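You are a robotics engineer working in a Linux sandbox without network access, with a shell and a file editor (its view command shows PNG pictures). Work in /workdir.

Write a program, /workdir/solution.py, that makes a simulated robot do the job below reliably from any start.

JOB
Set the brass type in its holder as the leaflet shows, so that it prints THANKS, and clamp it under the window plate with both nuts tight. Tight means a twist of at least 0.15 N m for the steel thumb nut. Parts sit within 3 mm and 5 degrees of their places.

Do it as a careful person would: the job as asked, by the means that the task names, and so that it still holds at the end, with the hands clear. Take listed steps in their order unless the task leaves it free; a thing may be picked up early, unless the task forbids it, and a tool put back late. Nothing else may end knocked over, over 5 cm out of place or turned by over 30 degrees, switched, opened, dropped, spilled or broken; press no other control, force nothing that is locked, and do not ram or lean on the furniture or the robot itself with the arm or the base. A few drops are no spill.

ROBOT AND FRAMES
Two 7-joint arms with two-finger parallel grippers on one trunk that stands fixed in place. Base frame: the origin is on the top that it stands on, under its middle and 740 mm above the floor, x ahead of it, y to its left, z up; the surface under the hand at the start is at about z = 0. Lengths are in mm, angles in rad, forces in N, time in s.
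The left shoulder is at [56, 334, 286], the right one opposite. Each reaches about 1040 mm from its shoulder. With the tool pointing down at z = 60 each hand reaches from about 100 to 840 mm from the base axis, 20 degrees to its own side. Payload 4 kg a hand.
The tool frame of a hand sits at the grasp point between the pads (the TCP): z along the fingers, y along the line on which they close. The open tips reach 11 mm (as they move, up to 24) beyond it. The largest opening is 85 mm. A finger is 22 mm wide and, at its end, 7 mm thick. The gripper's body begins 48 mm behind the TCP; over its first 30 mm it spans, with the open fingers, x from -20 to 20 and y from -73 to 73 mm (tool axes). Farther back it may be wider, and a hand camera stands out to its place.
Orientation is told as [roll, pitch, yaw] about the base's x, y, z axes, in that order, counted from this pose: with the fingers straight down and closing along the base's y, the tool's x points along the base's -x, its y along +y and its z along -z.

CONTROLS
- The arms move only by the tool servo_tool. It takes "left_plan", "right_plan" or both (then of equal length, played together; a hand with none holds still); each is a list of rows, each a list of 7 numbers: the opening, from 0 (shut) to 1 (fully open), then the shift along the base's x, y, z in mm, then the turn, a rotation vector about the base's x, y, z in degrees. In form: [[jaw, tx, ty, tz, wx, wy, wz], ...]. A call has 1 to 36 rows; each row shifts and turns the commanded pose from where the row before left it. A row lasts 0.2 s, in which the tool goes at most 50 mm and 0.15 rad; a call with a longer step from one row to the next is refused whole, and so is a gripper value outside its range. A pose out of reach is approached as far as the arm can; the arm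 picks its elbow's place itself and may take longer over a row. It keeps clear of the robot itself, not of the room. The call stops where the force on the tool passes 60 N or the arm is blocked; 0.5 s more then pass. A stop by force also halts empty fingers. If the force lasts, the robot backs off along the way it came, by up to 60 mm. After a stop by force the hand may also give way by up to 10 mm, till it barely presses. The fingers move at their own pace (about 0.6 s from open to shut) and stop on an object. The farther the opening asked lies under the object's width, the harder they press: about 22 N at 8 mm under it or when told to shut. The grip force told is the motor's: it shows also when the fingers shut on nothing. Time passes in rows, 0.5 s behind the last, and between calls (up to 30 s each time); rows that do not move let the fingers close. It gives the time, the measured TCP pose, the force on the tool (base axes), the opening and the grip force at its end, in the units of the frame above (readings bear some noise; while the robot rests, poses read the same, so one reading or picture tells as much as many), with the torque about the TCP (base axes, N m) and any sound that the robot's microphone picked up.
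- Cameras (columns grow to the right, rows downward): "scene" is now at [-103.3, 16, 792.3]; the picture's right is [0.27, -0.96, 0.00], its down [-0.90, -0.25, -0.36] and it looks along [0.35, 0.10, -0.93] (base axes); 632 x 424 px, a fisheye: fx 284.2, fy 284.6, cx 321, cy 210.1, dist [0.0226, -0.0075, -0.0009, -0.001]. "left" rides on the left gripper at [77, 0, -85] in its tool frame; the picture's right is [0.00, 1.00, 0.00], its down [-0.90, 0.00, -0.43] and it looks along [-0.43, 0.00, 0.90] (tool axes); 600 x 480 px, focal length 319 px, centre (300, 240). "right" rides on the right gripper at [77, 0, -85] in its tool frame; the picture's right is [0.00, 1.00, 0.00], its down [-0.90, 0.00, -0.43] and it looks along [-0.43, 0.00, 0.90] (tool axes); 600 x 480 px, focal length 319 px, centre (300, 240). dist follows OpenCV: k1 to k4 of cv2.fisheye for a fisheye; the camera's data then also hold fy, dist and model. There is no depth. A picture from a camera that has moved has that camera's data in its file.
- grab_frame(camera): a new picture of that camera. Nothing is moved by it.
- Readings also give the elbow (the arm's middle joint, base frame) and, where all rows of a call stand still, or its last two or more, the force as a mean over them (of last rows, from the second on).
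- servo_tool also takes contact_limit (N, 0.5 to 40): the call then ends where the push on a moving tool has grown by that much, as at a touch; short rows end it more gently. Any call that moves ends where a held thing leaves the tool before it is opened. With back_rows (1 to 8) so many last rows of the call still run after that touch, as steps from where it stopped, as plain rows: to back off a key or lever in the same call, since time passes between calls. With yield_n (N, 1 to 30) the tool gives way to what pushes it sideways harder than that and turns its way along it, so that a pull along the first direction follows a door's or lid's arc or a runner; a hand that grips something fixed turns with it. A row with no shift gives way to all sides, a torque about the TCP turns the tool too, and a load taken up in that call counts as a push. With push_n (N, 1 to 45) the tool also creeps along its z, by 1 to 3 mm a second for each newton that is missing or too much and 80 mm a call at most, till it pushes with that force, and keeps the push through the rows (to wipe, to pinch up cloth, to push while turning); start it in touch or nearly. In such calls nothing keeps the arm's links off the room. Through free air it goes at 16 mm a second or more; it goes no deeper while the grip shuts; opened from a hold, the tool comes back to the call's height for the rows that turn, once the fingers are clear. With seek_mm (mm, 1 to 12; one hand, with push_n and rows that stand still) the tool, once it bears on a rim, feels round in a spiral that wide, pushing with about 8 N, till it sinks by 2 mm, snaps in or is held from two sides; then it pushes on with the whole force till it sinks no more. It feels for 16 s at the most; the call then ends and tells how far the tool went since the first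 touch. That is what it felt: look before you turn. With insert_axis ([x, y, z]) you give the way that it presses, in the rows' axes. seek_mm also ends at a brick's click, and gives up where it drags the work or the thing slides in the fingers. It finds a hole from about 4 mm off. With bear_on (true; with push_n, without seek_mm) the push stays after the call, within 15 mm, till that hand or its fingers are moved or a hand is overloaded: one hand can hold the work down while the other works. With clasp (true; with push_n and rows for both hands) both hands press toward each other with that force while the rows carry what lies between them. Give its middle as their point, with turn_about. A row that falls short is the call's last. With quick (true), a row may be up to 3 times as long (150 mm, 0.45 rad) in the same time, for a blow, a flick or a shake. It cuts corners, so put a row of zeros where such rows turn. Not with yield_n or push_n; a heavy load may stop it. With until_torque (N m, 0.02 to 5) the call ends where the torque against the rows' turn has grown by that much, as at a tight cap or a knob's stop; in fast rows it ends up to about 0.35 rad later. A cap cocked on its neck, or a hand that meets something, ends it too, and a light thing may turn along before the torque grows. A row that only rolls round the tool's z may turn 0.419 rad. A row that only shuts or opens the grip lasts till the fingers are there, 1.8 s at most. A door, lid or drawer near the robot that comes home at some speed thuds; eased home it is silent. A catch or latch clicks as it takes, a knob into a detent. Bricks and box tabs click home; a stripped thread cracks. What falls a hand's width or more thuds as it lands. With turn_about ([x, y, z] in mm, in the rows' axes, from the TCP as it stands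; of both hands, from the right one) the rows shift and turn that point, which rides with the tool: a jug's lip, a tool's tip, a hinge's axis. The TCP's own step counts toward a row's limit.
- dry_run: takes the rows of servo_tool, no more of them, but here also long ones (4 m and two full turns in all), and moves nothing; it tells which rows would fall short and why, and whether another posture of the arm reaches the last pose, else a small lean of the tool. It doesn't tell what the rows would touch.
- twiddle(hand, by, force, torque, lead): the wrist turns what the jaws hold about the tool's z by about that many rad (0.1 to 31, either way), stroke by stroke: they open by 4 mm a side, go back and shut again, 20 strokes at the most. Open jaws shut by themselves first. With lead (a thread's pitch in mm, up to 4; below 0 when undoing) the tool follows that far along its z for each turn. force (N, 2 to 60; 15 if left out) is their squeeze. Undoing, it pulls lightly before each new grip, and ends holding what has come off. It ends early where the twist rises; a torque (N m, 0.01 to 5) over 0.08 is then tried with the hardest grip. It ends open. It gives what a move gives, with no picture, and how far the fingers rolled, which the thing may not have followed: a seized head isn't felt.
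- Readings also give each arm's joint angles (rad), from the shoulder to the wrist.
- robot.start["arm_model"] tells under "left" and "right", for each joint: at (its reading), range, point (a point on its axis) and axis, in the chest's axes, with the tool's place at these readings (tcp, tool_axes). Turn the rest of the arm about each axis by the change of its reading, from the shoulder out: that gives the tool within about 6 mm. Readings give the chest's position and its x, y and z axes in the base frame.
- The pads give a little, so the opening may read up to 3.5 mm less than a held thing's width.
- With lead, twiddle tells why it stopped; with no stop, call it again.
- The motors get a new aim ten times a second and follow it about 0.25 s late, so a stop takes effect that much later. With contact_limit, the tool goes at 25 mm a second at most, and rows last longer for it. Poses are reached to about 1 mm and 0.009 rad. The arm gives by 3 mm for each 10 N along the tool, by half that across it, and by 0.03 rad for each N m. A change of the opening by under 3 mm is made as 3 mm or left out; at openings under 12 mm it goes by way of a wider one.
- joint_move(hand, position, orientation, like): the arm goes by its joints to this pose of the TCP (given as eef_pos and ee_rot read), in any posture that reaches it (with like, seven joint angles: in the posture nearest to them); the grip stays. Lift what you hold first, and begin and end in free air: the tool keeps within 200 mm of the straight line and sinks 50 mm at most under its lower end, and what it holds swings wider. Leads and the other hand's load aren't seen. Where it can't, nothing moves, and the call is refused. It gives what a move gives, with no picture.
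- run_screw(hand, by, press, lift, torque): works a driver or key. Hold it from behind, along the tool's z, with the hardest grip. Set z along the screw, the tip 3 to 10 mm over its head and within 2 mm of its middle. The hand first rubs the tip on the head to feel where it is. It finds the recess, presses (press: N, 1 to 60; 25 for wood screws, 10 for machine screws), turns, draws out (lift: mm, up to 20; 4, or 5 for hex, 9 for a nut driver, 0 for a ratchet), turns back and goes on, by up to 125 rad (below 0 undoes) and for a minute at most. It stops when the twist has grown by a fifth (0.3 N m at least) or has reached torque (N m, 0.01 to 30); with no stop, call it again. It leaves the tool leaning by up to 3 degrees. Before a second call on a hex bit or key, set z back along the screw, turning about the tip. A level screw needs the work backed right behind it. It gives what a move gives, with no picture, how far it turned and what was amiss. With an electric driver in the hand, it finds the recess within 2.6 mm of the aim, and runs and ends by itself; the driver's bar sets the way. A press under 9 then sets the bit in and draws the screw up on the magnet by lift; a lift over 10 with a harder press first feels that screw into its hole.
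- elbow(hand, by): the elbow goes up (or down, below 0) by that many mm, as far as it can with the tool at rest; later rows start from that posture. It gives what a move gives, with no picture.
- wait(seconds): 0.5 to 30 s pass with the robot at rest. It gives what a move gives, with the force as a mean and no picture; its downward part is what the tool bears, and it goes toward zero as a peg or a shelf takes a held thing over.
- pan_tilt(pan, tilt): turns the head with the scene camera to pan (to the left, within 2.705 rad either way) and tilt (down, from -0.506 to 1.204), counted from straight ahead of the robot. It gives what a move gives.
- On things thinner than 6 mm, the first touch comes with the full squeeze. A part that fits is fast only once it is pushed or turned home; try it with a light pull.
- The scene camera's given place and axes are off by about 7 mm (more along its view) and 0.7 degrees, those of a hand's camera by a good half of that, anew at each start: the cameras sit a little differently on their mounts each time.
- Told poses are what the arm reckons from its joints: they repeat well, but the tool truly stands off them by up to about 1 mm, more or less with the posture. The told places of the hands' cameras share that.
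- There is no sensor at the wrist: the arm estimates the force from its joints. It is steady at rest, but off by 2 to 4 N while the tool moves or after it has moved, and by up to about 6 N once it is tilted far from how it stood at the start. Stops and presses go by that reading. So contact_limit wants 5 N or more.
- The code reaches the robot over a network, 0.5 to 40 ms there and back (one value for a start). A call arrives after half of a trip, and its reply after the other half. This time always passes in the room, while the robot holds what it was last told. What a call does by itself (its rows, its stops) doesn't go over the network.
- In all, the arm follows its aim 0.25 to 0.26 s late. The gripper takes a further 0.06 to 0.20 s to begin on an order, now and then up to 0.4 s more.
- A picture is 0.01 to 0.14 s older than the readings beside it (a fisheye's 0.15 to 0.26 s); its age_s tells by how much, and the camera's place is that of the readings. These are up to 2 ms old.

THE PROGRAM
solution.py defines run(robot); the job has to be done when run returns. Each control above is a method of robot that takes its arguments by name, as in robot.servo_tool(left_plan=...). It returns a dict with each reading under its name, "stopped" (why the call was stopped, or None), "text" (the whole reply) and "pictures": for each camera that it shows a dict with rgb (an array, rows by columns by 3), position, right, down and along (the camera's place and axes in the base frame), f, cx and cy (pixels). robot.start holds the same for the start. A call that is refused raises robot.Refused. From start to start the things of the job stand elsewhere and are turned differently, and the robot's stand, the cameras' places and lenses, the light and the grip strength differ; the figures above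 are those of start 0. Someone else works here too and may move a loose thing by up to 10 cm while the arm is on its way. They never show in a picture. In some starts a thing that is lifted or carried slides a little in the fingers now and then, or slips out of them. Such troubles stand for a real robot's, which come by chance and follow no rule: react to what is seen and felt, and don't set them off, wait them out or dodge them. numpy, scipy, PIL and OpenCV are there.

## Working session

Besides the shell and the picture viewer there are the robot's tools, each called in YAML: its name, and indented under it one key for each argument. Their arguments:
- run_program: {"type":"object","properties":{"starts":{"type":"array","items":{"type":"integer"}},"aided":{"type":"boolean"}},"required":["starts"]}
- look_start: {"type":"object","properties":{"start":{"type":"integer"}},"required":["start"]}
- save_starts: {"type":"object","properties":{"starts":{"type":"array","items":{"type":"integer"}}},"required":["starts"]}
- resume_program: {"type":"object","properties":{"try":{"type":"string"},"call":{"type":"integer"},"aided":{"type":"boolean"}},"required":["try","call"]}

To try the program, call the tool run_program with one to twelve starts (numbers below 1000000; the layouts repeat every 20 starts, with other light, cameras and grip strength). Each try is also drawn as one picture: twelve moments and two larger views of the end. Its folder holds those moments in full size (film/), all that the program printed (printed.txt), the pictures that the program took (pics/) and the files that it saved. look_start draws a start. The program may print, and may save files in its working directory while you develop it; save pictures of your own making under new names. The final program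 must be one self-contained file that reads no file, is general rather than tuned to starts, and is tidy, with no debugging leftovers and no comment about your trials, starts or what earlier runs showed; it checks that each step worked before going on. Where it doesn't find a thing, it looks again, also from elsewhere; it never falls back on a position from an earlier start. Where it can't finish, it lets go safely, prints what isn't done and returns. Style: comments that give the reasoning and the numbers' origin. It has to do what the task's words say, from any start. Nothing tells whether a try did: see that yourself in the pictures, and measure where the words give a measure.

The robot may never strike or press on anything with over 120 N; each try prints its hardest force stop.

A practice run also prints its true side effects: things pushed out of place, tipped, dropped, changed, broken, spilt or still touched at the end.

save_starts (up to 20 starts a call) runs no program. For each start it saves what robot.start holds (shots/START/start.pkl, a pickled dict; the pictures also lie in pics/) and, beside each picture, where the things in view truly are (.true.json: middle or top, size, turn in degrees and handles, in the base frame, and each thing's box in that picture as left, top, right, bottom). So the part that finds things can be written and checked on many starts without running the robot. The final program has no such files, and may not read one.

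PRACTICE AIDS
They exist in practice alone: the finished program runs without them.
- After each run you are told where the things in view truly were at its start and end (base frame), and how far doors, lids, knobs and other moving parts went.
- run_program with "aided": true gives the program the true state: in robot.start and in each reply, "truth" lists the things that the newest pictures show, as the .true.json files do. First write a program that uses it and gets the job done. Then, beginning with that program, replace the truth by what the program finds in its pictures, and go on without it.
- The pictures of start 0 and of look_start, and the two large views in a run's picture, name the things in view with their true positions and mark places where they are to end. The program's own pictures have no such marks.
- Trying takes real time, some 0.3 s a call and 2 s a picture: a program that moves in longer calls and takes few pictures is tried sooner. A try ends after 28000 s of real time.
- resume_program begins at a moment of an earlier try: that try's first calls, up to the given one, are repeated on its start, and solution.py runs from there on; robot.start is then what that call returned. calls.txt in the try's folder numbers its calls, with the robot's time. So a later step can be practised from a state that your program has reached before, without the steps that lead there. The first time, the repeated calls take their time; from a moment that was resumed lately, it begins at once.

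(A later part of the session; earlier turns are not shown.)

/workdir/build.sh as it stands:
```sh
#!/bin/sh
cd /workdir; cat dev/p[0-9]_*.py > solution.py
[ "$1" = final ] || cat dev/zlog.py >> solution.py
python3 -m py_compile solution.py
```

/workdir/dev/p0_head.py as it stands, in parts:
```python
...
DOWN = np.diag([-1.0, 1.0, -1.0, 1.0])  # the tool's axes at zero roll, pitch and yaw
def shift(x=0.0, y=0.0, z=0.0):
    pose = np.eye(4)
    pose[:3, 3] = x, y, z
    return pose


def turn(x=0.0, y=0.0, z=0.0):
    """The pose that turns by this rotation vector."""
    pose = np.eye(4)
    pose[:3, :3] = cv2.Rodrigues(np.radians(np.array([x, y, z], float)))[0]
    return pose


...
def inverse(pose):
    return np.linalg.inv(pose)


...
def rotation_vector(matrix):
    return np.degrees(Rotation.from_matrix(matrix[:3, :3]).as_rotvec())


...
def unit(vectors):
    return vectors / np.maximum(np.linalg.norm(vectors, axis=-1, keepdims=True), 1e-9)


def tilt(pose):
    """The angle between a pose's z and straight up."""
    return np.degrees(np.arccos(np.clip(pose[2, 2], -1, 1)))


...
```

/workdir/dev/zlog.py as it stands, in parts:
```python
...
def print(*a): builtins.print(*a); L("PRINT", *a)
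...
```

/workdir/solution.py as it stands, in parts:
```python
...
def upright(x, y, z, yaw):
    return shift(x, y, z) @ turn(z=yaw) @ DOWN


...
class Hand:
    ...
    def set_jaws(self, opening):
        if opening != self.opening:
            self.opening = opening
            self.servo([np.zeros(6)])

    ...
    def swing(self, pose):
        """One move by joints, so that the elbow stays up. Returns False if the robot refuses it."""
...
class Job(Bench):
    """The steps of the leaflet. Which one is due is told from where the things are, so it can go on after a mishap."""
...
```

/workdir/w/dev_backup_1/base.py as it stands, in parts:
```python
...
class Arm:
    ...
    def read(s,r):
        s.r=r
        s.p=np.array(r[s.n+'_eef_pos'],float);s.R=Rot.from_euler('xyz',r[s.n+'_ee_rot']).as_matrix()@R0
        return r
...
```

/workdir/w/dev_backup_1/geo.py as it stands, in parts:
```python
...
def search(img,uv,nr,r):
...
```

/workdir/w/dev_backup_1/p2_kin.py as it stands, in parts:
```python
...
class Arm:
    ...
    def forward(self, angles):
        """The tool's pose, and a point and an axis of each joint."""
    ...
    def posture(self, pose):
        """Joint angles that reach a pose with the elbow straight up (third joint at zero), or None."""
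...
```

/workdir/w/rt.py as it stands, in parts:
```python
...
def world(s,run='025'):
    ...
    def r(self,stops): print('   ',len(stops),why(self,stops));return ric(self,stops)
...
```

View /workdir/runs/027_start15/film.png

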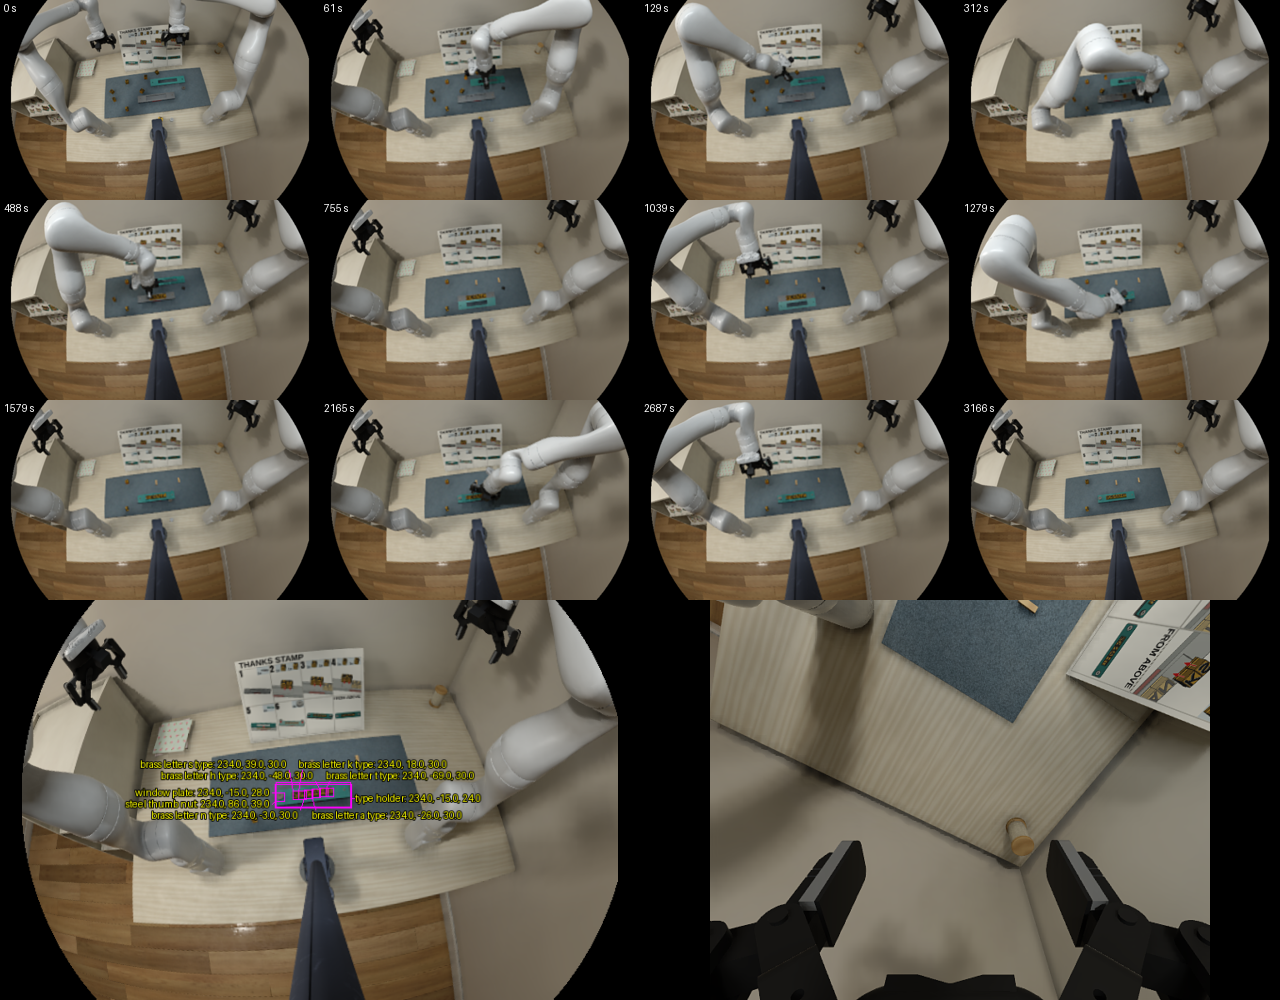

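```bash
cd /workdir; sed -n 586,604p runs/027_start15/log.txt | cut -c1-220; echo ...; sed -n 626,640p runs/027_start15/log.txt | cut -c1-220; echo ...;  sed -n 660,730p runs/027_start15/log.txt | cut -c1-220
```

```text
[ 794   1465  1204]  > lay_out nut[200.06 -97.21  18.95  -1.24 -89.2  176.03]
[ 794   1465  1204]   > choose_grip nut[200.06 -97.21  18.95  -1.24 -89.2  176.03] <324> .
[ 794   1465  1205]   > choose_grip nut[200.06 -97.21  18.95  -1.24 -89.2  176.03] <1170> .
[ 796   1465  1207]   < choose_grip (right,grip[-21.37   0.     7.    -0.   -90.     0.  ]w22.0,34.00,[ 320.  -100.    18.9  -90.     0.    90. ])
[ 796   1465  1207]   > pick_up nut[200.06 -97.21  18.95  -1.24 -89.2  176.03] right grip[-21.37   0.     7.    -0.   -90.     0.  ]w22.0 34.00
[ 799   1475  1212]    > confirm nut[200.06 -97.21  18.95  -1.24 -89.2  176.03] <1>
[ 799   1475  1212]     fit nut[200.   -97.32  18.79  -1.73 -89.2  175.73] by [0.16 0.11 0.06 0.31 0.03 0.  ] met 0.89 views [799]
[ 799   1475  1212]    > take nut[200.   -97.32  18.79  -1.73 -89.2  175.73] grip[-21.37   0.     7.    -0.   -90.     0.  ]w22.0
[ 800   1476  1213]     glide [193.59 -99.75  65.18   3.18   0.72 178.87] miss [-1.18  0.2   0.51  0.16 -0.14 -0.21]  w34.3
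[ 801   1478  1214]     glide [193.27 -98.37  40.22   3.18   0.72 178.87] miss [-0.85  0.66  0.22  0.16 -0.14 -0.1 ]  w34.3
[ 803   1480  1217]   STOPPED servo_tool stopped in row 3 (right hand): the held thing left the tool; the commanded pose is now the measured one
[ 803   1480  1217] PRINT While trying to put the first nut on: the nut has slipped out of the fingers.
[ 803   1480  1218] > recover nut[200.2  -97.64  63.09  -1.73 -89.2  175.84] True
[ 803   1480  1218]  > get_clear
[ 803   1480  1218]   > release
[ 805   1482  1219]    glide [ 193.5  -100.97  130.7     3.28    0.51  178.98] miss [-0.99  0.64 -0.2   0.11  0.06 -0.  ]  w11.9
[ 805   1482  1219]  > take_stock nut[200.2  -97.64  63.09  -1.73 -89.2  175.84] True
[ 805   1482  1219]   > find_stray nut[ 82.03 -90.62   5.     0.     0.    -0.  ]
[ 805   1482  1219]    > examine nut [ 82.03 -90.62  16.  ]
...
[ 865   1611  1328]   < choose_grip (left,grip[-21.37   0.     7.    -0.   -90.   180.  ]w22.0,34.00,[ 200.  -200.    18.9  -90.     0.    90. ])
[ 865   1611  1328]   > pick_up nut[ 201.18 -101.36   19.07   -4.71  -91.87  176.69] left grip[-21.37   0.     7.    -0.   -90.   180.  ]w22.0 34.00
[ 868   1618  1331]    > confirm nut[ 201.18 -101.36   19.07   -4.71  -91.87  176.69] <1>
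[ 868   1618  1331]     fit nut[ 200.91 -100.58   19.24   -3.72  -90.55  177.28] by [-0.18 -0.77  0.31 -0.57 -1.36 -0.  ] met 0.92 views [868]
[ 868   1618  1331]    > take nut[ 200.91 -100.58   19.24   -3.72  -90.55  177.28] grip[-21.37   0.     7.    -0.   -90.   180.  ]w22.0
[ 869   1618  1331]     glide [ 193.39 -100.57   65.53    0.34   -0.64   -2.35] miss [-0.19  0.19  0.75 -0.04  0.22  0.17]  w33.5
[ 870   1620  1333]     glide [ 193.67 -100.42   40.54    0.34   -0.64   -2.35] miss [-0.35 -0.54  0.05 -0.04  0.22  0.17]  w33.5
[ 872   1622  1335]   STOPPED servo_tool stopped in row 3 (left hand): the held thing left the tool; the commanded pose is now the measured one
[ 872   1622  1335] PRINT While trying to put the first nut on: the nut has slipped out of the fingers.
[ 872   1622  1335] > recover nut[ 200.36 -100.71   51.03   -3.72  -90.49  177.28] True
[ 872   1622  1335]  > get_clear
[ 872   1622  1335]   > release
[ 874   1624  1337]    glide [ 193.08 -100.79  119.29    0.27   -0.41   -2.  ] miss [-0.54 -0.36 -0.9   0.   -0.    0.  ]  w11.9
[ 874   1624  1337]  > take_stock nut[ 200.36 -100.71   51.03   -3.72  -90.49  177.28] True
[ 874   1624  1337]   > find_stray nut[ 81.88 -90.55   5.     0.     0.     0.  ]
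...
[ 929   1728  1414]   > choose_grip nut[ 201.48 -102.92   18.95   -8.41  -90.25  174.67] <1260> .
[ 931   1728  1416]   < choose_grip (right,grip[-21.37   0.     7.    -0.   -90.   180.  ]w22.0,28.00,[ 320.  -100.    18.9  -90.     0.    90. ])
[ 931   1728  1416]   > pick_up nut[ 201.48 -102.92   18.95   -8.41  -90.25  174.67] right grip[-21.37   0.     7.    -0.   -90.   180.  ]w22.0 28.00
[ 934   1744  1423]    > confirm nut[ 201.48 -102.92   18.95   -8.41  -90.25  174.67] <1>
[ 934   1744  1423]     fit nut[ 201.55 -102.53   19.09   -6.56  -90.28  175.84] by [-0.14 -0.39 -0.04 -1.17 -0.12 -0.  ] met 0.92 views [934]
[ 934   1744  1423]    > take nut[ 201.55 -102.53   19.09   -6.56  -90.28  175.84] grip[-21.37   0.     7.    -0.   -90.   180.  ]w22.0
[ 935   1745  1424]     glide [ 194.15 -101.99   65.4    -0.04   -0.52   -4.16] miss [-0.17 -0.4   0.33  0.4   0.    0.03]  w27.5
[ 936   1747  1425]     glide [ 194.38 -102.01   40.4    -0.04   -0.52   -4.16] miss [ 0.17 -0.11 -0.28 -0.12 -0.11  0.03]  w27.5
[ 938   1749  1428]   glide [ 194.5  -102.     86.78    0.18   -0.7    -4.18] miss [0.64 0.45 0.39 0.11 0.06 0.  ]  w22.4
[ 938   1749  1428]   > put_down [ 320.  -100.    18.9  -90.     0.    90. ]
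[ 939   1753  1432]    > let_down
[ 940   1755  1435]     glide [320.3  -93.    53.64  -0.23  -0.34 -90.13] miss [-0.2  -0.5  -0.14 -0.    0.   -0.11]  w22.4
[ 941   1758  1438]     glide [320.3  -93.    28.64  -0.23  -0.34 -90.13] miss [ -0.65   0.08 -13.23   0.    -0.     0.  ] TOUCH w22.4
[ 941   1758  1438]     > release
[ 943   1760  1440]      glide [319.93 -93.32  86.88  -0.23  -0.34 -90.13] miss [ 0.62  0.07 -0.6  -0.06  0.06 -0.06]  w34.0
[ 943   1760  1440]   < put_down True
[ 943   1760  1440]   > take_stock nut[ 320.34 -100.49   19.14  -90.06    0.16   89.79]
[ 943   1760  1440]    > find_stray nut[ 320.34 -100.49   19.14  -90.06    0.16   89.79]
[ 943   1760  1440]     > examine nut [ 320.34 -100.49   16.  ]
[ 952   1771  1449]      recognise [946, 949, 952] nut[ 313.76 -100.78   17.9   -91.79    0.01   89.86]
[ 952   1771  1449]     < examine nut[ 313.76 -100.78   19.05   88.21   -0.01  -89.87]
[ 952   1771  1449] > start_nut 1
[ 952   1771  1449]  > lay_out nut[ 313.76 -100.78   19.05  -91.79    0.01   89.86]
[ 952   1771  1449]   > choose_grip nut[ 313.76 -100.78   19.05  -91.79    0.01   89.86] <270> .
[ 954   1771  1452]   < choose_grip (right,grip[-17.35   0.    18.1   -0.   -60.   180.  ]w22.0,28.00,[ 340. -120.   13.    0.    0.   90.])
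[ 954   1771  1452]   > pick_up nut[ 313.76 -100.78   19.05  -91.79    0.01   89.86] right grip[-17.35   0.    18.1   -0.   -60.   180.  ]w22.0 28.00
[ 957   1781  1456]    > confirm nut[ 313.76 -100.78   19.05  -91.79    0.01   89.86] <1>
[ 957   1781  1456]     fit nut[ 313.17 -100.12   19.1   -91.59    0.56   89.51] by [-0.07  0.59  0.66  0.34 -0.19  0.  ] met 0.92 views [957]
[ 957   1781  1456]    > take nut[ 313.17 -100.12   19.1   -91.59    0.56   89.51] grip[-17.35   0.    18.1   -0.   -60.   180.  ]w22.0
[ 958   1782  1457]     glide [313.26 -68.45  57.23 -31.59   0.06 -90.38] miss [ 0.03 -0.56  0.15 -0.14 -0.49 -0.31]  w28.1
[ 959   1784  1458]     glide [313.24 -81.55  35.93 -31.59   0.06 -90.38] miss [-0.01  0.16  0.66  0.14 -0.03  0.23]  w28.1
[ 961   1786  1460]   glide [313.4  -81.6   80.48 -31.63   0.21 -90.65] miss [-0.94 -0.89 -0.36  0.06  0.    0.  ]  w22.7
[ 961   1786  1460]   > put_down [ 340. -120.   13.    0.    0.   90.]
[ 963   1788  1463]    REFUSED joint_move it found no way there; nothing moved
[ 965   1790  1465]    REFUSED joint_move it found no way there; nothing moved
[ 967   1792  1468]    REFUSED joint_move it found no way there; nothing moved
[ 967   1792  1469]    trip right [312.5  -82.2   81.28 -31.63   0.27 -90.67] [ 340.   -136.89   76.06   59.97    0.16  -90.15] 16 swings 6 overlap 1 False
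[ 968   1792  1470]    REFUSED joint_move it found no way there; nothing moved
[ 970   1794  1471]    REFUSED joint_move it found no way there; nothing moved
[ 972   1796  1473]    REFUSED joint_move it found no way there; nothing moved
[ 972   1796  1473]    trip right [309.4  -82.4  170.38  -0.12  -0.17 -90.81] [ 340.   -136.89   76.06   59.97    0.16  -90.15] 66 swings 5 overlap 1 False
[ 972   1796  1473]   < put_down False
[ 972   1796  1473] PRINT While trying to put the first nut on: there is no clear way to put the nut down.
[ 972   1796  1473] > recover nut[ 310.06 -142.22   98.58  -54.84   39.82   64.59] False
[ 972   1796  1473]  > get_clear
[ 973   1797  1474]   glide [ 318.7  -135.6   140.78   -1.15   12.34 -121.54] miss [ 0.08  0.35 -0.79 -0.07  0.09 -0.13]  w22.7
[ 973   1797  1474]   > put_down [ 340. -100.   13.    0.    0.   90.]
[ 974   1797  1475]    REFUSED joint_move it found no way there; nothing moved
[ 976   1798  1476]    REFUSED joint_move it found no way there; nothing moved
[ 978   1800  1478]    REFUSED joint_move it found no way there; nothing moved
[ 978   1800  1478]    trip right [ 319.2  -135.7   141.48   -1.1    12.23 -121.41] [ 340.   -116.89   76.06   59.97    0.16  -90.15] 16 swings 5 overlap 1 False
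[ 979   1800  1479]    REFUSED joint_move it found no way there; nothing moved
[ 980   1800  1480]    REFUSED joint_move it found no way there; nothing moved
[ 982   1816  1497]    trip right [ 319.3  -136.4   156.58    0.12    0.19 -121.7 ] [ 340.   -116.89   76.06   59.97    0.16  -90.15] 66 swings 4 overlap 1 True
[ 982   1816  1497]    > let_down
[ 983   1818  1499]     glide [ 339.6  -116.9    43.05   60.1     0.31  -90.  ] miss [ 0.18  0.1   0.24 -0.02 -0.   -0.06]  w22.7
[ 984   1821  1502]     glide [ 339.6  -116.9    18.05   60.1     0.31  -90.  ] miss [11.86  0.14 -6.13  0.03 -0.   -0.09] TOUCH w22.7
[ 984   1821  1502]     > release
[ 986   1823  1503]      glide [ 339.93 -156.51   53.61   60.1     0.35  -89.89] miss [-0.16  0.17 -0.01 -0.11 -0.11  0.  ]  w34.3
[ 986   1823  1503]   < put_down True
[ 986   1823  1503]  > take_stock nut[339.76 -99.37  13.36   0.14  -0.06  90.22] False
[ 986   1823  1503]   > find_stray nut[339.76 -99.37  13.36   0.14  -0.06  90.22]
[ 986   1823  1503]    > examine nut [339.76 -99.37  16.  ]
[ 995   1834  1512]     recognise [989, 992, 995] nut[339.79 -98.74  12.79  -0.01  -0.    -0.  ]
[ 995   1834  1512]    < examine nut[339.79 -98.74  13.     0.     0.    -0.  ]
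[ 995   1834  1512] > start_nut 1
[ 995   1834  1512]  > choose_grip nut[339.79 -98.74  13.     0.     0.    -0.  ] <24> .
[ 997   1834  1513]  < choose_grip (right,grip[ 0.    0.   21.37  0.    0.    0.  ]w22.0,34.00,[ 234.81 -115.93   41.5     0.     -0.    -90.01])
[ 997   1834  1513]  > pick_up nut[339.79 -98.74  13.     0.     0.    -0.  ] right grip[ 0.    0.   21.37  0.    0.    0.  ]w22.0 34.00
[1000   1850  1522]   > confirm nut[339.79 -98.74  13.     0.     0.    -0.  ] <1>
[1000   1850  1522]    fit nut[339.8  -98.84  13.    -0.    -0.01  -0.  ] by [ 0.01 -0.1   0.   -0.   -0.01 -0.  ] met 0.77 views [1000]
```

```bash
cd /workdir; cat w/rt.py; cat w/s2.py; cat dev/lib.py; cat dev/fake.py | head -80
```

```text
exec(open('/workdir/dev/fake.py').read())
import re
def world(s,run='025'):
    j=Job(Fake(s));R=Run(f'{run}_start{s}')
    j.parts=[]
    for t in true_things(s):
        n=t['name'];P=shift(*t['centre'])@turn(z=t['yaw'])
        if 'letter' in n: j.parts.append(Thing(n.split()[2].upper(),P))
        elif 'nut' in n: j.parts.append(Thing('nut',P))
        elif n=='type holder': j.holder=Thing('holder',levelled(P,25))
        elif n=='window plate': j.plate=Thing('plate',levelled(P,23))
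        elif n=='type project board': j.board=Thing('board',levelled(P,8))
    j.blocks=Thing('blocks',j.plate.pose)
    j.leaflet=Thing("leaflet",shift(j.board.corners()[:,0].max()+40,0,0)@turn(y=LEAFLET_LEAN-90),Shape([box((-300,310),1400,(-300,0))]))
    for h in j.hands:
        h.make_way=lambda:None
        def swing(pose,h=h):
            h.angles=h.arm.posture(pose);h.pose=h.aim=pose;print('     swing',six(pose@DOWN),np.degrees(h.angles).round());return True
        h.swing=swing
    return j,R
def place(h,pose,width=85):
    h.pose=h.aim=pose;h.angles=h.arm.posture(pose);h.width=width
def why(self,stops):
    angles=self.angles
    for k,stop in enumerate(stops):
        goal=self.arm.posture(stop)
        if goal is None: return f'stop {k} unreachable'
        count=int(np.degrees(abs(goal - angles) @ (1, 1, 1, 1, 0.5, 0.5, 0.2)) / 2) + 2
        for i,between in enumerate(np.linspace(angles, goal, count)[1:]):
            pose=self.arm.forward(between)[0]
            leeway = min(np.linalg.norm((pose - end)[:3, 3]) for end in (self.pose, stops[-1]))
            m=min(8, leeway / 5 - 1)
            if not self.has_room(pose,self.width,m):
                return f'leg {k} {i}/{count} hits',[b.name for b in self.obstacles() if b is not self.load and b.touches(carry(pose,hand_skin(round(self.width))),m)],pose[:3,3]
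            if pose[2, 3] < min(self.pose[2, 3], stops[-1][2, 3], 100) - 10: return f'leg {k} dips',pose[:3,3]
        angles=goal
    return 'ok'
if __name__=='__main__':
    j,R=world(12);h=j.hands[0]
    v=R.D['views'][126];place(h,v['tool']);print(v['hand'],six(h.pose@DOWN),np.degrees(h.angles).round())
    ric=Hand.route_is_clear
    def r(self,stops): print('   ',len(stops),why(self,stops));return ric(self,stops)
    Hand.route_is_clear=r
    print(h.find_way(upright(330,400,500,60)))
    for n in (116,119): v=R.D['views'][n];print(v['hand'],six(v['tool']@DOWN),np.degrees(h.arm.posture(v['tool'])).round())
__name__='x';exec(open('/workdir/w/rt.py').read())
class Stop(Exception): pass
def trial(j,th):
    def pick(thing,hand,grip,opening):
        tool=thing.pose@grip.tool;print('  ',hand.name,'w',grip.width,opening,six(tool@DOWN),f'cost {grip.cost:.0f}');hand.width=opening;hand.travel(tool@shift(z=-APPROACH))
        place(hand,shift(z=45)@tool,grip.width);hand.load=thing;hand.hold=inverse(grip.tool)
    j.pick_up=pick
    for h in j.hands: h.lift=h.let_down=lambda:None
    j.take_stock=lambda *a:None;t0=time.time()
    try: j.lay_out(th)
    except Trouble as e: print('  ',e)
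    print(f'   {time.time()-t0:.0f}s')
    for h in j.hands: h.load=None
j,R=world(18);th=Thing('nut',shift(92,-281,5));j.parts.append(th);print('nut by the foot',j.room[-1].distance(th.position));trial(j,th)
j,R=world(12);th=j.named('H')[0];print('H',th.position);trial(j,th)
for p in ((60,0,5),(20,60,5),(0,-270,5),(-20,-150,5),(120,334,5),(56,400,5),(100,480,5),(560,-300,5)):
    j,R=world(18);th=Thing('nut',shift(*p));j.parts.append(th);print('nut',p);trial(j,th)
import sys,pickle,glob,time,json,os
sys.path.insert(0,'/workdir/dev')
for _f in sorted(glob.glob('/workdir/dev/p[0-9]_*.py')): exec(compile(open(_f).read(),_f,'exec'))
np.set_printoptions(precision=2,suppress=True,linewidth=220)
from lay import things as true_things
RUNS=sorted(glob.glob('/workdir/runs/00[78]_*/data.pkl'))
def blank_camera():
    c=Camera.__new__(Camera);c.mount=np.eye(4);c.bias=np.eye(4);c.place=np.eye(4);c.felt=np.zeros(2,np.float32);return c
def old_view(v,cam):
    V=View(v,cam,v['pose'],v['width']);V.told=pose_of(v['position'],[v[k] for k in('right','down','along')]);V.free[4:440,4:-4]=True;V.free&=~V.silhouette(v['pose'],finger_boxes(v['width']),.5);return V
def loadrun(f):
    D=pickle.load(open(f,'rb'));cams={h:blank_camera() for h in('left','right')};V={}
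    for k,v in D.items():
        V[k]=old_view(v,cams[v['hand']]);V[k].truth=v['truth'] if isinstance(v['truth'],list) else v['truth']['things'];V[k].target=v.get('target');V[k].tool=v['pose'];V[k].opening=v['width']
    return int(f.split('start')[1].split('/')[0]),V,cams
def draw(view,things,s=2,roi=None,others=(),gam=.7,label=''):
    im=cv2.resize((255*(view.image[:,:,::-1]/255.)**gam).astype('u1'),None,fx=s,fy=s,interpolation=cv2.INTER_CUBIC)
    for t in things:
        p,u,n=sight(t,view,[o for o in others if o is not t]);d=distinct(u,n)
        for q,ok in zip(u,d): cv2.circle(im,tuple(np.round(((q+.5)*s-.5)*16).astype(int)),14,(0,0,255) if ok else (255,128,0),-1,cv2.LINE_AA,4)
    if roi is not None:
        c=(view.project(np.array(roi[0],float))+.5)*s;im=cv2.getRectSubPix(im,(int(roi[1]*s),int(roi[-1]*s)),tuple(map(float,c.round()+.5)))
    cv2.putText(im,label,(3,14),0,.45,(0,255,255),1);return im
def sheet(ims,cols,f='/workdir/w/a.png'):
    H=max(i.shape[0] for i in ims);W=max(i.shape[1] for i in ims);ims=[cv2.copyMakeBorder(i,0,H-i.shape[0],0,W-i.shape[1],0) for i in ims]
    while len(ims)%cols: ims.append(ims[0]*0)
    cv2.imwrite(f,np.vstack([np.hstack(ims[i:i+cols]) for i in range(0,len(ims),cols)]))
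def six(P): return np.r_[P[:3,3],rotation_vector(P@turn(z=-heading(P)))[:2],heading(P)]
class Run:
    def __init__(s,d):
        s.d=d if '/' in d else glob.glob(f'/workdir/runs/*{d}')[0];s.D=pickle.load(open(s.d+'/dbg.pkl','rb'));s.cams={}
        for h,c in s.D['cams'].items(): s.cams[h]=Camera.__new__(Camera);s.cams[h].mount,s.cams[h].felt,s.cams[h].bias=c[:3];s.cams[h].place=c[3] if len(c)>3 else np.eye(4)
        s.fits=s.D['fits']
    def view(s,n):
        v=s.D['views'][n];rgb=cv2.imread(sorted(glob.glob(s.d+'/pics/*.png'),key=lambda f:int(f.split('/')[-1].split('_')[0]))[3+list(s.D['views']).index(n)])[:,:,::-1];T=v['told']
        V=View(dict(rgb=rgb,position=T[:3,3],right=T[:3,0],down=T[:3,1],along=T[:3,2],f=v['f'],cx=v['centre'][0]+.5,cy=v['centre'][1]+.5),s.cams[v['hand']],v['tool'],v['width']);V.told=T;V.free[4:440,4:-4]=True;V.free&=~V.silhouette(v['tool'],finger_boxes(v['width']),.5);V.tool=v['tool'];V.n=n;V.opening=v['width'];V.truth=v.get('truth');V.load=v.get('load');return V
    def at(s,n): return [f for f in s.fits if n in f['views']]
    def show(s,n,scale=1,roi=None,which=None):
        ts=[Thing(a,c) for f in s.at(n) for a,c in [(x[0],x[2]) for x in f['things']]+f['riders'] if which in(None,a)];o=[Thing(*x) for f in s.at(n)[-1:] for x in f['others']]
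        return draw(s.view(n),ts,scale,(ts[0].position,*roi) if roi else None,[x for x in o if x.name not in [t.name for t in ts]],label=str(n))
exec(open('/workdir/dev/lib.py').read())
class Fake:
    class Refused(Exception): pass
    def __init__(s,n): s.start=pickle.load(open(f'/workdir/shots/{n}/start.pkl','rb'))
    def dry_run(s,**k): return dict(text='')
def fake_job(n=9):
    j=Job(Fake(n));j.board=Thing('board',shift(337,7,8)@turn(z=-89));j.holder=Thing('holder',shift(282,6,25)@turn(z=-89));j.plate=Thing('plate',shift(394,-81,23)@turn(z=-89));return j
```

```bash
cd /workdir; cat dev/x_jm.py | head -40; sed -n 958,985p runs/027_start15/calls.txt | cut -c1-330; grep -c REFUSED runs/02[5-7]*/log.txt
```

```text
def _run(robot):
    job = Job(robot); h = job.hands[0]; h.make_way(); h.set_jaws(22)
    g = grip_at(turn(z=180),22,1.2,60,7).tool
    def tr(tag, P):
        a0 = np.degrees(h.angles).round(); t0 = _S['clock']; ok = h.swing(P); print(tag, ok, a0, np.degrees(h.arm.posture(P)).round(), round(_S['clock'] - t0, 1)); return ok
    hub = upright(310, 0, 200, 180)
    for z in (60, 120, 0):
        A = shift(427,-117,58+z)@g; B = shift(320,20,64+z)@turn(z=180)@turn(y=90)@g; C = shift(235,-130,33+z)@g@shift(z=-45)
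        tr('hub', hub); tr(f'A{z}', A)
        if not tr(f'B{z}', B):
            tr('half', shift(*A[:3,3]) @ shift(*-B[:3,3]) @ B @ turn(z=180)); tr('B', B)
        tr('hub', hub); tr(f'C{z}', C)
958 1782.2 s servo_tool
959 1784.1 s servo_tool
960 1785.1 s servo_tool
961 1786.2 s servo_tool
962 1788.0 s joint_move
963 1790.4 s joint_move
964 1792.5 s joint_move
965 1794.2 s joint_move
966 1795.9 s joint_move
967 1796.9 s servo_tool
968 1798.1 s joint_move
969 1799.5 s joint_move
970 1813.6 s joint_move
971 1816.0 s joint_move
972 1817.9 s servo_tool
973 1820.6 s servo_tool
974 1821.5 s servo_tool
975 1822.7 s servo_tool
976 1822.7 s dry_run
977 1827.5 s joint_move
978 1827.5 s grab_frame
979 1827.6 s dry_run
980 1830.1 s joint_move
981 1830.2 s grab_frame
982 1830.2 s dry_run
983 1833.6 s joint_move
984 1833.6 s grab_frame
985 1835.1 s dry_run
runs/025_start10/log.txt:0
runs/025_start11/log.txt:1
runs/025_start12/log.txt:0
runs/025_start13/log.txt:0
runs/025_start14/log.txt:0
runs/025_start15/log.txt:0
runs/025_start16/log.txt:0
runs/025_start17/log.txt:0
runs/025_start18/log.txt:0
runs/025_start19/log.txt:0
runs/026_start0/log.txt:0
runs/026_start1/log.txt:0
runs/026_start10/log.txt:1
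runs/026_start11/log.txt:11
runs/026_start12/log.txt:0
runs/026_start14/log.txt:4
runs/026_start18/log.txt:0
runs/026_start19/log.txt:0
runs/026_start2/log.txt:0
runs/026_start3/log.txt:0
runs/026_start4/log.txt:1
runs/026_start5/log.txt:0
runs/027_start1/log.txt:10
runs/027_start13/log.txt:0
runs/027_start15/log.txt:25
runs/027_start17/log.txt:0
runs/027_start2/log.txt:0
runs/027_start4/log.txt:0
runs/027_start5/log.txt:0
runs/027_start6/log.txt:0
runs/027_start7/log.txt:1
runs/027_start9/log.txt:4
```

```bash
cd /workdir; grep -h -A3 REFUSED runs/02[5-7]*/log.txt | grep "trip" | cut -c1-190 | head -50; grep -h REFUSED runs/02[5-7]*/log.txt | sed 's/.*REFUSED//' | sort | uniq -c
```

```text
[ 569   1106  1276]   trip right [243.6  128.8  118.16 -13.35 -27.05 -38.64] [209.8  150.59 113.82  31.1   -4.95 116.55] 16 swings 3 overlap 1 True
[ 264    471   511]    trip left [378.7   79.83  82.54 -30.6    0.07 -90.62] [340.    78.81  83.31 -59.68   0.05  89.85] 16 swings 6 overlap 1 False
[ 268    474   516]    trip left [378.7   79.93 202.24 -30.71   0.07 -90.62] [340.    78.81  83.31 -59.68   0.05  89.85] 66 swings 4 overlap 1 False
[ 274    478   522]    trip left [380.8   86.03 224.24 -43.86  12.18 -70.49] [340.    78.81  83.31 -59.68   0.05  89.85] 16 swings 5 overlap 1 False
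[ 279    488   536]    trip left [378.1   79.33 202.24 -30.48  -0.05 -90.59] [340.    78.81  83.31 -59.68   0.05  89.85] 66 swings 5 overlap 1 True
[ 207    376   403]    trip left [319.98 224.86  80.95 -45.72   0.2  -90.36] [320.   143.01  87.25  45.27  -0.28 -90.14] 16 swings 5 overlap 1 False
[ 210    387   419]    trip left [319.58 225.16 106.35 -45.72   0.37 -90.35] [320.   143.01  87.25  45.27  -0.28 -90.14] 66 swings 3 overlap 1 True
[ 327    541   578]    trip right [ 300.1  -150.2    81.94  -19.03  -18.32  -46.43] [ 300.   -218.31   75.13   59.81   -0.24  -89.99] 16 swings 4 overlap 1 True
[ 590   1120  1071]    trip right [ 321.   -137.2    76.81   59.48    0.63  -90.4 ] [ 360.   -118.77   80.88   30.03   -0.28   89.72] 16 swings 4 overlap 1 False
[ 594   1122  1074]    trip right [ 319.8  -176.5    78.81   59.82   -0.13  -90.13] [ 360.   -118.77   80.88   30.03   -0.28   89.72] 66 swings 4 overlap 1 False
[ 599   1124  1078]    trip right [ 320.   -137.2    96.51   59.54    0.63  -90.4 ] [ 320.   -118.77   80.88   30.03   -0.28   89.72] 16 swings 4 overlap 1 False
[ 603   1136  1091]    trip right [ 320.7  -137.3    76.21   59.6     0.63  -90.4 ] [ 320.   -118.77   80.88   30.03   -0.28   89.72] 66 swings 4 overlap 1 True
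[ 967   1792  1469]    trip right [312.5  -82.2   81.28 -31.63   0.27 -90.67] [ 340.   -136.89   76.06   59.97    0.16  -90.15] 16 swings 6 overlap 1 False
[ 972   1796  1473]    trip right [309.4  -82.4  170.38  -0.12  -0.17 -90.81] [ 340.   -136.89   76.06   59.97    0.16  -90.15] 66 swings 5 overlap 1 False
[ 978   1800  1478]    trip right [ 319.2  -135.7   141.48   -1.1    12.23 -121.41] [ 340.   -116.89   76.06   59.97    0.16  -90.15] 16 swings 5 overlap 1 False
[ 982   1816  1497]    trip right [ 319.3  -136.4   156.58    0.12    0.19 -121.7 ] [ 340.   -116.89   76.06   59.97    0.16  -90.15] 66 swings 4 overlap 1 True
[1056   2048  1740]    trip left [238.5  -99.68  98.39 -58.09  15.91  75.44] [ 220.   -217.95   80.66   30.13   -0.01   90.11] 16 swings 3 overlap 1 False
[1059   2048  1745]    trip left [238.5  -99.68  98.39 -58.09  15.91  75.44] [ 220.   -217.95   80.66   30.13   -0.01   90.11] 66 swings 3 overlap 1 False
[1063   2053  1751]    trip left [238.4  -99.78 117.99 -58.09  15.91  75.44] [ 220.   -217.95   80.66   30.13   -0.01   90.11] 16 swings 3 overlap 1 False
[1067   2058  1759]    trip left [238.4  -99.78 117.99 -58.09  15.91  75.44] [ 220.   -217.95   80.66   30.13   -0.01   90.11] 66 swings 4 overlap 1 False
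[ 318    592   518]    trip right [ 311.7  -150.5    80.98  -43.92    1.46   85.6 ] [ 240.   -163.39   86.93  -45.28   -0.22  -90.  ] 16 swings 3 overlap 1 True
[1162   2293  1961]    trip right [ 298.2  -102.2    98.24   28.1    51.96  -28.24] [380.   -97.19  80.16  30.1   -0.1   90.22] 16 swings 4 overlap 1 False
[1165   2306  1976]    trip right [ 298.7  -102.1   123.04   28.1    51.96  -28.24] [380.   -97.19  80.16  30.1   -0.1   90.22] 66 swings 3 overlap 1 True
     58  joint_move it found no way there; nothing moved
```

```bash
cd /workdir; cat > w/j1.py <<'E'
__name__='x';exec(open('/workdir/w/rt.py').read())
j,R=world(12)
H={h.name:h for h in j.hands}
def un(s): # inverse of six for tool poses
    P=shift(*s[:3])@turn(s[3],s[4],0)@turn(z=s[5]);return P@DOWN
import subprocess
L=subprocess.getoutput('grep -h -A3 REFUSED /workdir/runs/02[5-7]*/log.txt | grep trip').split('\n')
print(np.degrees(H['left'].arm.limits).T)
for l in L:
    m=re.search(r'trip (\w+) \[(.*?)\] \[(.*?)\] (\d+)',l)
    if m.group(4)!='16': continue
    h=H[m.group(1)];a,b=[un(np.array(m.group(k).split(),float)) for k in (2,3)]
    A,B=h.arm.posture(a),h.arm.posture(b)
    if A is None or B is None: print('none');continue
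    pts=np.array([h.arm.forward(q)[0][:3,3] for q in np.linspace(A,B,30)])
    d=unit(b[:3,3]-a[:3,3]);r=pts-a[:3,3];dev=np.linalg.norm(r-np.outer(r@d,d),axis=1).max()
    print(h.name,np.degrees(A).round(),np.degrees(B).round(),'dev',round(dev),'sink',round(min(a[2,3],b[2,3])-pts[:,2].min()),l[-5:])
E
python3 w/j1.py
```

```text
[[-175. -126. -175.    2. -175. -117. -175.]
 [ 175.  126.  175.  145.  175.  117.  175.]]
right [85. 44.  0. 87. 31. 65. 39.] [ 69.  28.   0. 124.  62.  -7. 165.] dev 53 sink 10  True
left [ 16.  32.   0. 128. -71.  31. -40.] [  -3.   51.    0.  138.  -92.   60. -170.] dev 15 sink 14 False
left [  5.  23.   0. 114. -51.  65. -82.] [  -3.   51.    0.  138.  -92.   60. -170.] dev 16 sink 0 False
left [-24.  39.   0. 137. -63.  47.  -4.] [  57.   48.    0.   99.   24.   75. -162.] dev 103 sink 15 False
right [ 62.  29.   0. 130.  43.  38.  32.] [ -33.   53.    0.  136.  -62.   55. -171.] dev 152 sink 21  True
right [ -16.   52.    0.  139.  -80.   57. -168.] [ 10.  30.   0. 133. -72.  31. -33.] dev 14 sink 14 False
none
right [58. 43.  0. 99. 17. 67. 20.] [ -15.   52.    0.  136.  -79.   58. -171.] dev 126 sink 20 False
right [ 31.  23.   0. 113.  -7.  55.  32.] [ -11.   53.    0.  136.  -84.   59. -170.] dev 79 sink 0 False
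none
none
right [  57.   47.    0.  102.   22.   72. -166.] [ 65.  44.   0. 111.  19.  69.  11.] dev 3 sink 0  True
right [ 12.  53.   0.  99. -34.  81. 163.] [ 13.  32.   0. 128. -69.  31. -39.] dev 42 sink 0 False
```

```bash
cd /workdir; cat > dev/x_jm.py <<'E'


def _run(robot):
    job = Job(robot); h = job.hands[1]; h.make_way(); h.set_jaws(22)
    def un(s): return shift(*s[:3]) @ turn(s[3], s[4], 0) @ turn(z=s[5]) @ DOWN
    def tr(tag, P):
        if h.arm.posture(P) is None: L(tag, 'none'); return
        a0 = np.degrees(h.angles).round(); t0 = _S['clock']; ok = h.swing(P)
        L(tag, ok, a0, np.degrees(h.arm.posture(P)).round(), np.degrees(h.angles).round(), round(_S['clock'] - t0, 1)); return ok
    for lean in (60, 45, 30, 0):
        P = un([340, -136.9, 110, lean, 0, -90])
        q = np.degrees(h.arm.posture(P @ turn(z=40)) if h.arm.posture(P @ turn(z=40)) is not None else h.arm.posture(P @ turn(z=-40)))
        cands = {}
        for spin in np.arange(-180, 180, 1.0):
            a = h.arm.posture(P @ turn(z=spin))
            if a is not None and abs(spin) < (50 if lean > 40 else 181): cands[int(round(np.degrees(a[6])))] = spin
        for q7 in (-145, -155, -160, -165, -170):
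            if q7 in cands:
                tr('hub', upright(310, -100, 170, -90)); tr(f'lean {lean} q7 {q7}', P @ turn(z=cands[q7]))
E
./build.sh; cat dev/x_jm.py >> solution.py
```

```text
(no output)
```

run_program:
  starts: [15]
  aided: true

```text
start 15: the program ran to its end; ended at 444 s after 42 calls; force stops 0; side effects: none; picture: runs/028_start15/film.png
truly, at the start (base frame, mm): type holder middle [234.0, -15.0, 24.0], turned -90.0 degrees; brass letter t type middle [424.0, -42.0, 20.0], turned -61.0 degrees; brass letter h type middle [95.0, -24.0, 12.0], turned 164.0 degrees; brass letter a type middle [319.0, 279.0, 20.0], turned -40.0 degrees; brass letter n type middle [294.0, 71.0, 20.0], turned -129.0 degrees; brass letter k type middle [397.0, 39.0, 20.0], turned 86.0 degrees; brass letter s type middle [260.0, 262.0, 20.0], turned -69.0 degrees; window plate middle [344.0, -105.0, 21.0], turned -90.0 degrees; steel thumb nut middle [81.0, -91.0, 5.0], turned 54.0 degrees; steel thumb nut middle [280.0, -202.0, 13.0], turned -70.0 degrees; stamp leaflet middle [571.0, -24.0, 133.0], turned -90.0 degrees; brass letter y type middle [379.0, 170.0, 20.0], turned -89.0 degrees; type project board middle [289.0, -15.0, 9.0], turned -90.0 degrees; floral paper pad middle [569.0, 520.0, 14.0], turned -97.0 degrees; script paper pad middle [574.0, 525.0, 5.0], turned -86.0 degrees; brass letter l type middle [184.0, 176.0, 20.0], turned -86.0 degrees
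truly, at the end (base frame, mm): type holder middle [234.0, -15.0, 24.0], turned -90.0 degrees; brass letter t type middle [424.0, -42.0, 20.0], turned -61.0 degrees; brass letter h type middle [95.0, -24.0, 12.0], turned 164.0 degrees; brass letter a type middle [319.0, 279.0, 20.0], turned -40.0 degrees; brass letter n type middle [294.0, 71.0, 20.0], turned -129.0 degrees; brass letter k type middle [397.0, 39.0, 20.0], turned 86.0 degrees; brass letter s type middle [260.0, 262.0, 20.0], turned -69.0 degrees; window plate middle [344.0, -105.0, 21.0], turned -90.0 degrees; steel thumb nut middle [81.0, -91.0, 5.0], turned 54.0 degrees; steel thumb nut middle [280.0, -202.0, 13.0], turned -70.0 degrees; type project board middle [289.0, -15.0, 9.0], turned -90.0 degrees; stamp leaflet middle [571.0, -24.0, 133.0], turned -90.0 degrees; brass letter y type middle [379.0, 170.0, 20.0], turned -89.0 degrees; brass letter l type middle [184.0, 176.0, 20.0], turned -86.0 degrees
```

```bash
cd /workdir; cut -c1-200 runs/028_start15/log.txt
```

```text
[   3     11     6] hub True [ -0.  21. -36.  93.  13.  71. 142.] [ 42.  15.   0. 118.   0.  47.  48.] [ 42.  15.  -1. 118.   0.  47.  47.] 6.3
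[   4     21    12] lean 60 q7 -145 True [ 42.  15.  -1. 118.   0.  47.  47.] [ -15.   46.    0.  136.  -76.   59. -145.] [ -15.   46.    1.  136.  -76.   60. -145.] 10.4
[   5     32    18] hub True [ -15.   46.    1.  136.  -76.   60. -145.] [ 42.  15.   0. 118.   0.  47.  48.] [ 42.  15.  -0. 117.   0.  48.  48.] 10.4
[   6     43    25] lean 60 q7 -155 True [ 42.  15.  -0. 117.   0.  48.  48.] [ -15.   46.    0.  136.  -76.   59. -155.] [ -14.   46.    1.  136.  -76.   60. -155.] 10.9
[   7     54    31] hub True [ -14.   46.    1.  136.  -76.   60. -155.] [ 42.  15.   0. 118.   0.  47.  48.] [ 41.  15.  -2. 117.   1.  48.  47.] 10.9
[   8     65    38] lean 60 q7 -160 True [ 41.  15.  -2. 117.   1.  48.  47.] [ -15.   46.    0.  136.  -76.   59. -160.] [ -15.   46.    1.  136.  -76.   60. -160.] 11.1
[   9     76    43] hub True [ -15.   46.    1.  136.  -76.   60. -160.] [ 42.  15.   0. 118.   0.  47.  48.] [ 42.  15.  -1. 118.   1.  47.  47.] 11.2
[  10     87    49] lean 60 q7 -165 True [ 42.  15.  -1. 118.   1.  47.  47.] [ -15.   46.    0.  136.  -76.   59. -165.] [ -14.   46.    1.  136.  -76.   61. -165.] 11.4
[  11     98    55] hub True [ -14.   46.    1.  136.  -76.   61. -165.] [ 42.  15.   0. 118.   0.  47.  48.] [ 42.  15.  -1. 118.  -0.  47.  48.] 11.3
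[  12    110    61] lean 60 q7 -170 True [ 42.  15.  -1. 118.  -0.  47.  48.] [ -15.   46.    0.  136.  -76.   59. -170.] [ -15.   46.    1.  136.  -76.   60. -170.] 11.7
[  13    123    68] hub True [ -15.   46.    1.  136.  -76.   60. -170.] [ 42.  15.   0. 118.   0.  47.  48.] [ 41.  15.  -2. 118.   1.  47.  47.] 12.4
[  14    133    74] lean 45 q7 -145 True [ 41.  15.  -2. 118.   1.  47.  47.] [  -5.   33.    0.  138.  -75.   47. -145.] [  -4.   33.    2.  137.  -75.   48. -145.] 10.4
[  15    143    80] hub True [  -4.   33.    2.  137.  -75.   48. -145.] [ 42.  15.   0. 118.   0.  47.  48.] [ 40.  15.  -2. 118.   1.  47.  47.] 10.4
[  16    154    87] lean 45 q7 -155 True [ 40.  15.  -2. 118.   1.  47.  47.] [  -5.   33.    0.  138.  -75.   47. -155.] [  -4.   33.    2.  137.  -75.   48. -155.] 10.8
[  17    165    93] hub True [  -4.   33.    2.  137.  -75.   48. -155.] [ 42.  15.   0. 118.   0.  47.  48.] [ 42.  15.  -0. 118.  -0.  47.  48.] 10.9
[  18    176   100] lean 45 q7 -160 True [ 42.  15.  -0. 118.  -0.  47.  48.] [  -5.   33.    0.  138.  -75.   47. -160.] [  -4.   33.    2.  137.  -75.   48. -160.] 11.1
[  19    187   106] hub True [  -4.   33.    2.  137.  -75.   48. -160.] [ 42.  15.   0. 118.   0.  47.  48.] [ 41.  15.  -2. 118.   1.  47.  47.] 11.2
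[  20    199   114] lean 45 q7 -165 True [ 41.  15.  -2. 118.   1.  47.  47.] [  -5.   33.    0.  138.  -75.   47. -165.] [  -4.   33.    2.  138.  -76.   47. -164.] 11.3
[  21    210   121] hub True [  -4.   33.    2.  138.  -76.   47. -164.] [ 42.  15.   0. 118.   0.  47.  48.] [ 41.  15.  -2. 118.   1.  47.  47.] 11.4
[  22    222   128] lean 45 q7 -170 True [ 41.  15.  -2. 118.   1.  47.  47.] [  -5.   33.    0.  138.  -75.   47. -170.] [  -5.   33.    1.  138.  -76.   47. -169.] 11.6
[  23    234   136] hub True [  -5.   33.    1.  138.  -76.   47. -169.] [ 42.  15.   0. 118.   0.  47.  48.] [ 42.  15.  -1. 118.   0.  48.  47.] 12.4
[  24    244   142] lean 30 q7 -145 True [ 42.  15.  -1. 118.   0.  48.  47.] [   8.   24.    0.  135.  -63.   34. -145.] [   8.   24.    1.  135.  -63.   34. -145.] 10.3
[  25    255   147] hub True [   8.   24.    1.  135.  -63.   34. -145.] [ 42.  15.   0. 118.   0.  47.  48.] [ 42.  15.  -0. 118.  -0.  47.  48.] 10.4
[  26    266   153] lean 30 q7 -155 True [ 42.  15.  -0. 118.  -0.  47.  48.] [   8.   24.    0.  135.  -63.   34. -155.] [   8.   24.    1.  135.  -63.   34. -155.] 10.8
[  27    276   158] hub True [   8.   24.    1.  135.  -63.   34. -155.] [ 42.  15.   0. 118.   0.  47.  48.] [ 40.  15.  -3. 118.   1.  47.  47.] 10.9
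[  28    288   164] lean 30 q7 -160 True [ 40.  15.  -3. 118.   1.  47.  47.] [   8.   24.    0.  135.  -63.   34. -160.] [   8.   24.    1.  136.  -64.   34. -159.] 11.1
[  29    299   171] hub True [   8.   24.    1.  136.  -64.   34. -159.] [ 42.  15.   0. 118.   0.  47.  48.] [ 41.  15.  -2. 118.   1.  47.  47.] 11.2
[  30    310   177] lean 30 q7 -165 True [ 41.  15.  -2. 118.   1.  47.  47.] [   8.   24.    0.  135.  -63.   34. -165.] [   9.   24.    2.  135.  -63.   34. -165.] 11.3
[  31    322   184] hub True [   9.   24.    2.  135.  -63.   34. -165.] [ 42.  15.   0. 118.   0.  47.  48.] [ 42.  15.   0. 118.  -0.  48.  48.] 11.4
[  32    333   191] lean 30 q7 -170 True [ 42.  15.   0. 118.  -0.  48.  48.] [   8.   24.    0.  135.  -63.   34. -170.] [   9.   24.    2.  136.  -65.   34. -168.] 11.6
[  33    345   198] hub True [   9.   24.    2.  136.  -65.   34. -168.] [ 42.  15.   0. 118.   0.  47.  48.] [ 41.  15.  -2. 118.   0.  47.  47.] 12.0
[  34    356   204] lean 0 q7 -145 True [ 41.  15.  -2. 118.   0.  47.  47.] [  34.   22.    0.  123.    0.   35. -145.] [  36.   22.    2.  123.   -2.   35. -143.] 10.4
[  35    366   210] hub True [  36.   22.    2.  123.   -2.   35. -143.] [ 42.  15.   0. 118.   0.  47.  48.] [ 41.  15.  -1. 118.   1.  47.  47.] 10.3
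[  36    377   217] lean 0 q7 -155 True [ 41.  15.  -1. 118.   1.  47.  47.] [  34.   22.    0.  123.    0.   35. -155.] [  36.   22.    2.  123.   -1.   35. -154.] 10.8
[  37    387   223] hub True [  36.   22.    2.  123.   -1.   35. -154.] [ 42.  15.   0. 118.   0.  47.  48.] [ 42.  15.  -0. 118.   0.  47.  47.] 10.8
[  38    398   230] lean 0 q7 -160 True [ 42.  15.  -0. 118.   0.  47.  47.] [  34.   22.    0.  123.    0.   35. -160.] [  36.   22.    2.  123.   -1.   35. -159.] 11.1
[  39    410   236] hub True [  36.   22.    2.  123.   -1.   35. -159.] [ 42.  15.   0. 118.   0.  47.  48.] [ 41.  15.  -1. 118.   1.  48.  47.] 11.1
[  40    421   244] lean 0 q7 -165 True [ 41.  15.  -1. 118.   1.  48.  47.] [  34.   22.    0.  123.    0.   35. -165.] [  36.   22.    3.  123.   -2.   35. -164.] 11.3
[  41    432   251] hub True [  36.   22.    3.  123.   -2.   35. -164.] [ 42.  15.   0. 118.   0.  47.  48.] [ 42.  15.  -1. 118.   0.  47.  47.] 11.3
[  42    444   258] lean 0 q7 -170 True [ 42.  15.  -1. 118.   0.  47.  47.] [  34.   22.    0.  123.    0.   35. -170.] [  36.   22.    2.  123.   -1.   35. -169.] 11.7
```

```bash
cd /workdir; cat > w/j2.py <<'E'
__name__='x';exec(open('/workdir/w/rt.py').read())
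j,R=world(12)
H={h.name:h for h in j.hands}
def un(s): return shift(*s[:3])@turn(s[3],s[4],0)@turn(z=s[5])@DOWN
vec=lambda t:np.array(t.split(),float)
for f in sorted(glob.glob('/workdir/runs/02[2-7]*/log.txt')):
    L=open(f).read().split('\n');hand=None
    for i,l in enumerate(L):
        m=re.search(r'> pick_up .*?\] (left|right)',l)
        if m: hand=m.group(1)
        if '> put_down' in l and 'glide' in L[i-1]:
            a=un(vec(re.search(r'glide \[(.*?)\]',L[i-1]).group(1)));ref=0;b=None;multi=0
            for k in L[i+1:i+14]:
                if 'REFUSED' in k: ref+=1
                m=re.search(r'trip \w+ \[(.*?)\] \[(.*?)\]',k)
                if m: b=un(vec(m.group(2)));multi=1;break
                m=re.search(r'glide \[(.*?)\]',k)
                if m: b=shift(z=25)@un(vec(m.group(1)));break
                if 'PRINT' in k: break
            if b is None: continue
            h=H[hand];A,B=h.arm.posture(a),h.arm.posture(b)
            if A is None or B is None: continue
            Ps=[h.arm.forward(q)[0] for q in np.linspace(A,B,31)]
            up=[tilt(P@inverse(Ps[0])) for P in Ps];lean=[tilt(P@DOWN) for P in Ps]
            if up[-1]<10 and not ref: continue
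            sl=[np.linalg.norm(rotation_vector(P@inverse(turn(*rotation_vector(Ps[-1]@inverse(Ps[0]))*t)@Ps[0]))) for P,t in zip(Ps,np.linspace(0,1,31))]
            print(f[14:26],hand[0],'REF' if ref else 'mul' if multi else '   ',np.degrees(A).round().astype(int),np.degrees(B).round().astype(int),'up end',round(up[-1]),'max',round(max(up)),'lean',round(lean[0]),round(max(lean)),round(lean[-1]),'slerp',round(max(sl)),'z',round(a[2,3]),round(b[2,3]))
E
python3 w/j2.py
```

```text
Traceback (most recent call last):
  File "/workdir/w/j2.py", line 21, in <module>
    h=H[hand];A,B=h.arm.posture(a),h.arm.posture(b)
      ~^^^^^^
KeyError: None
```

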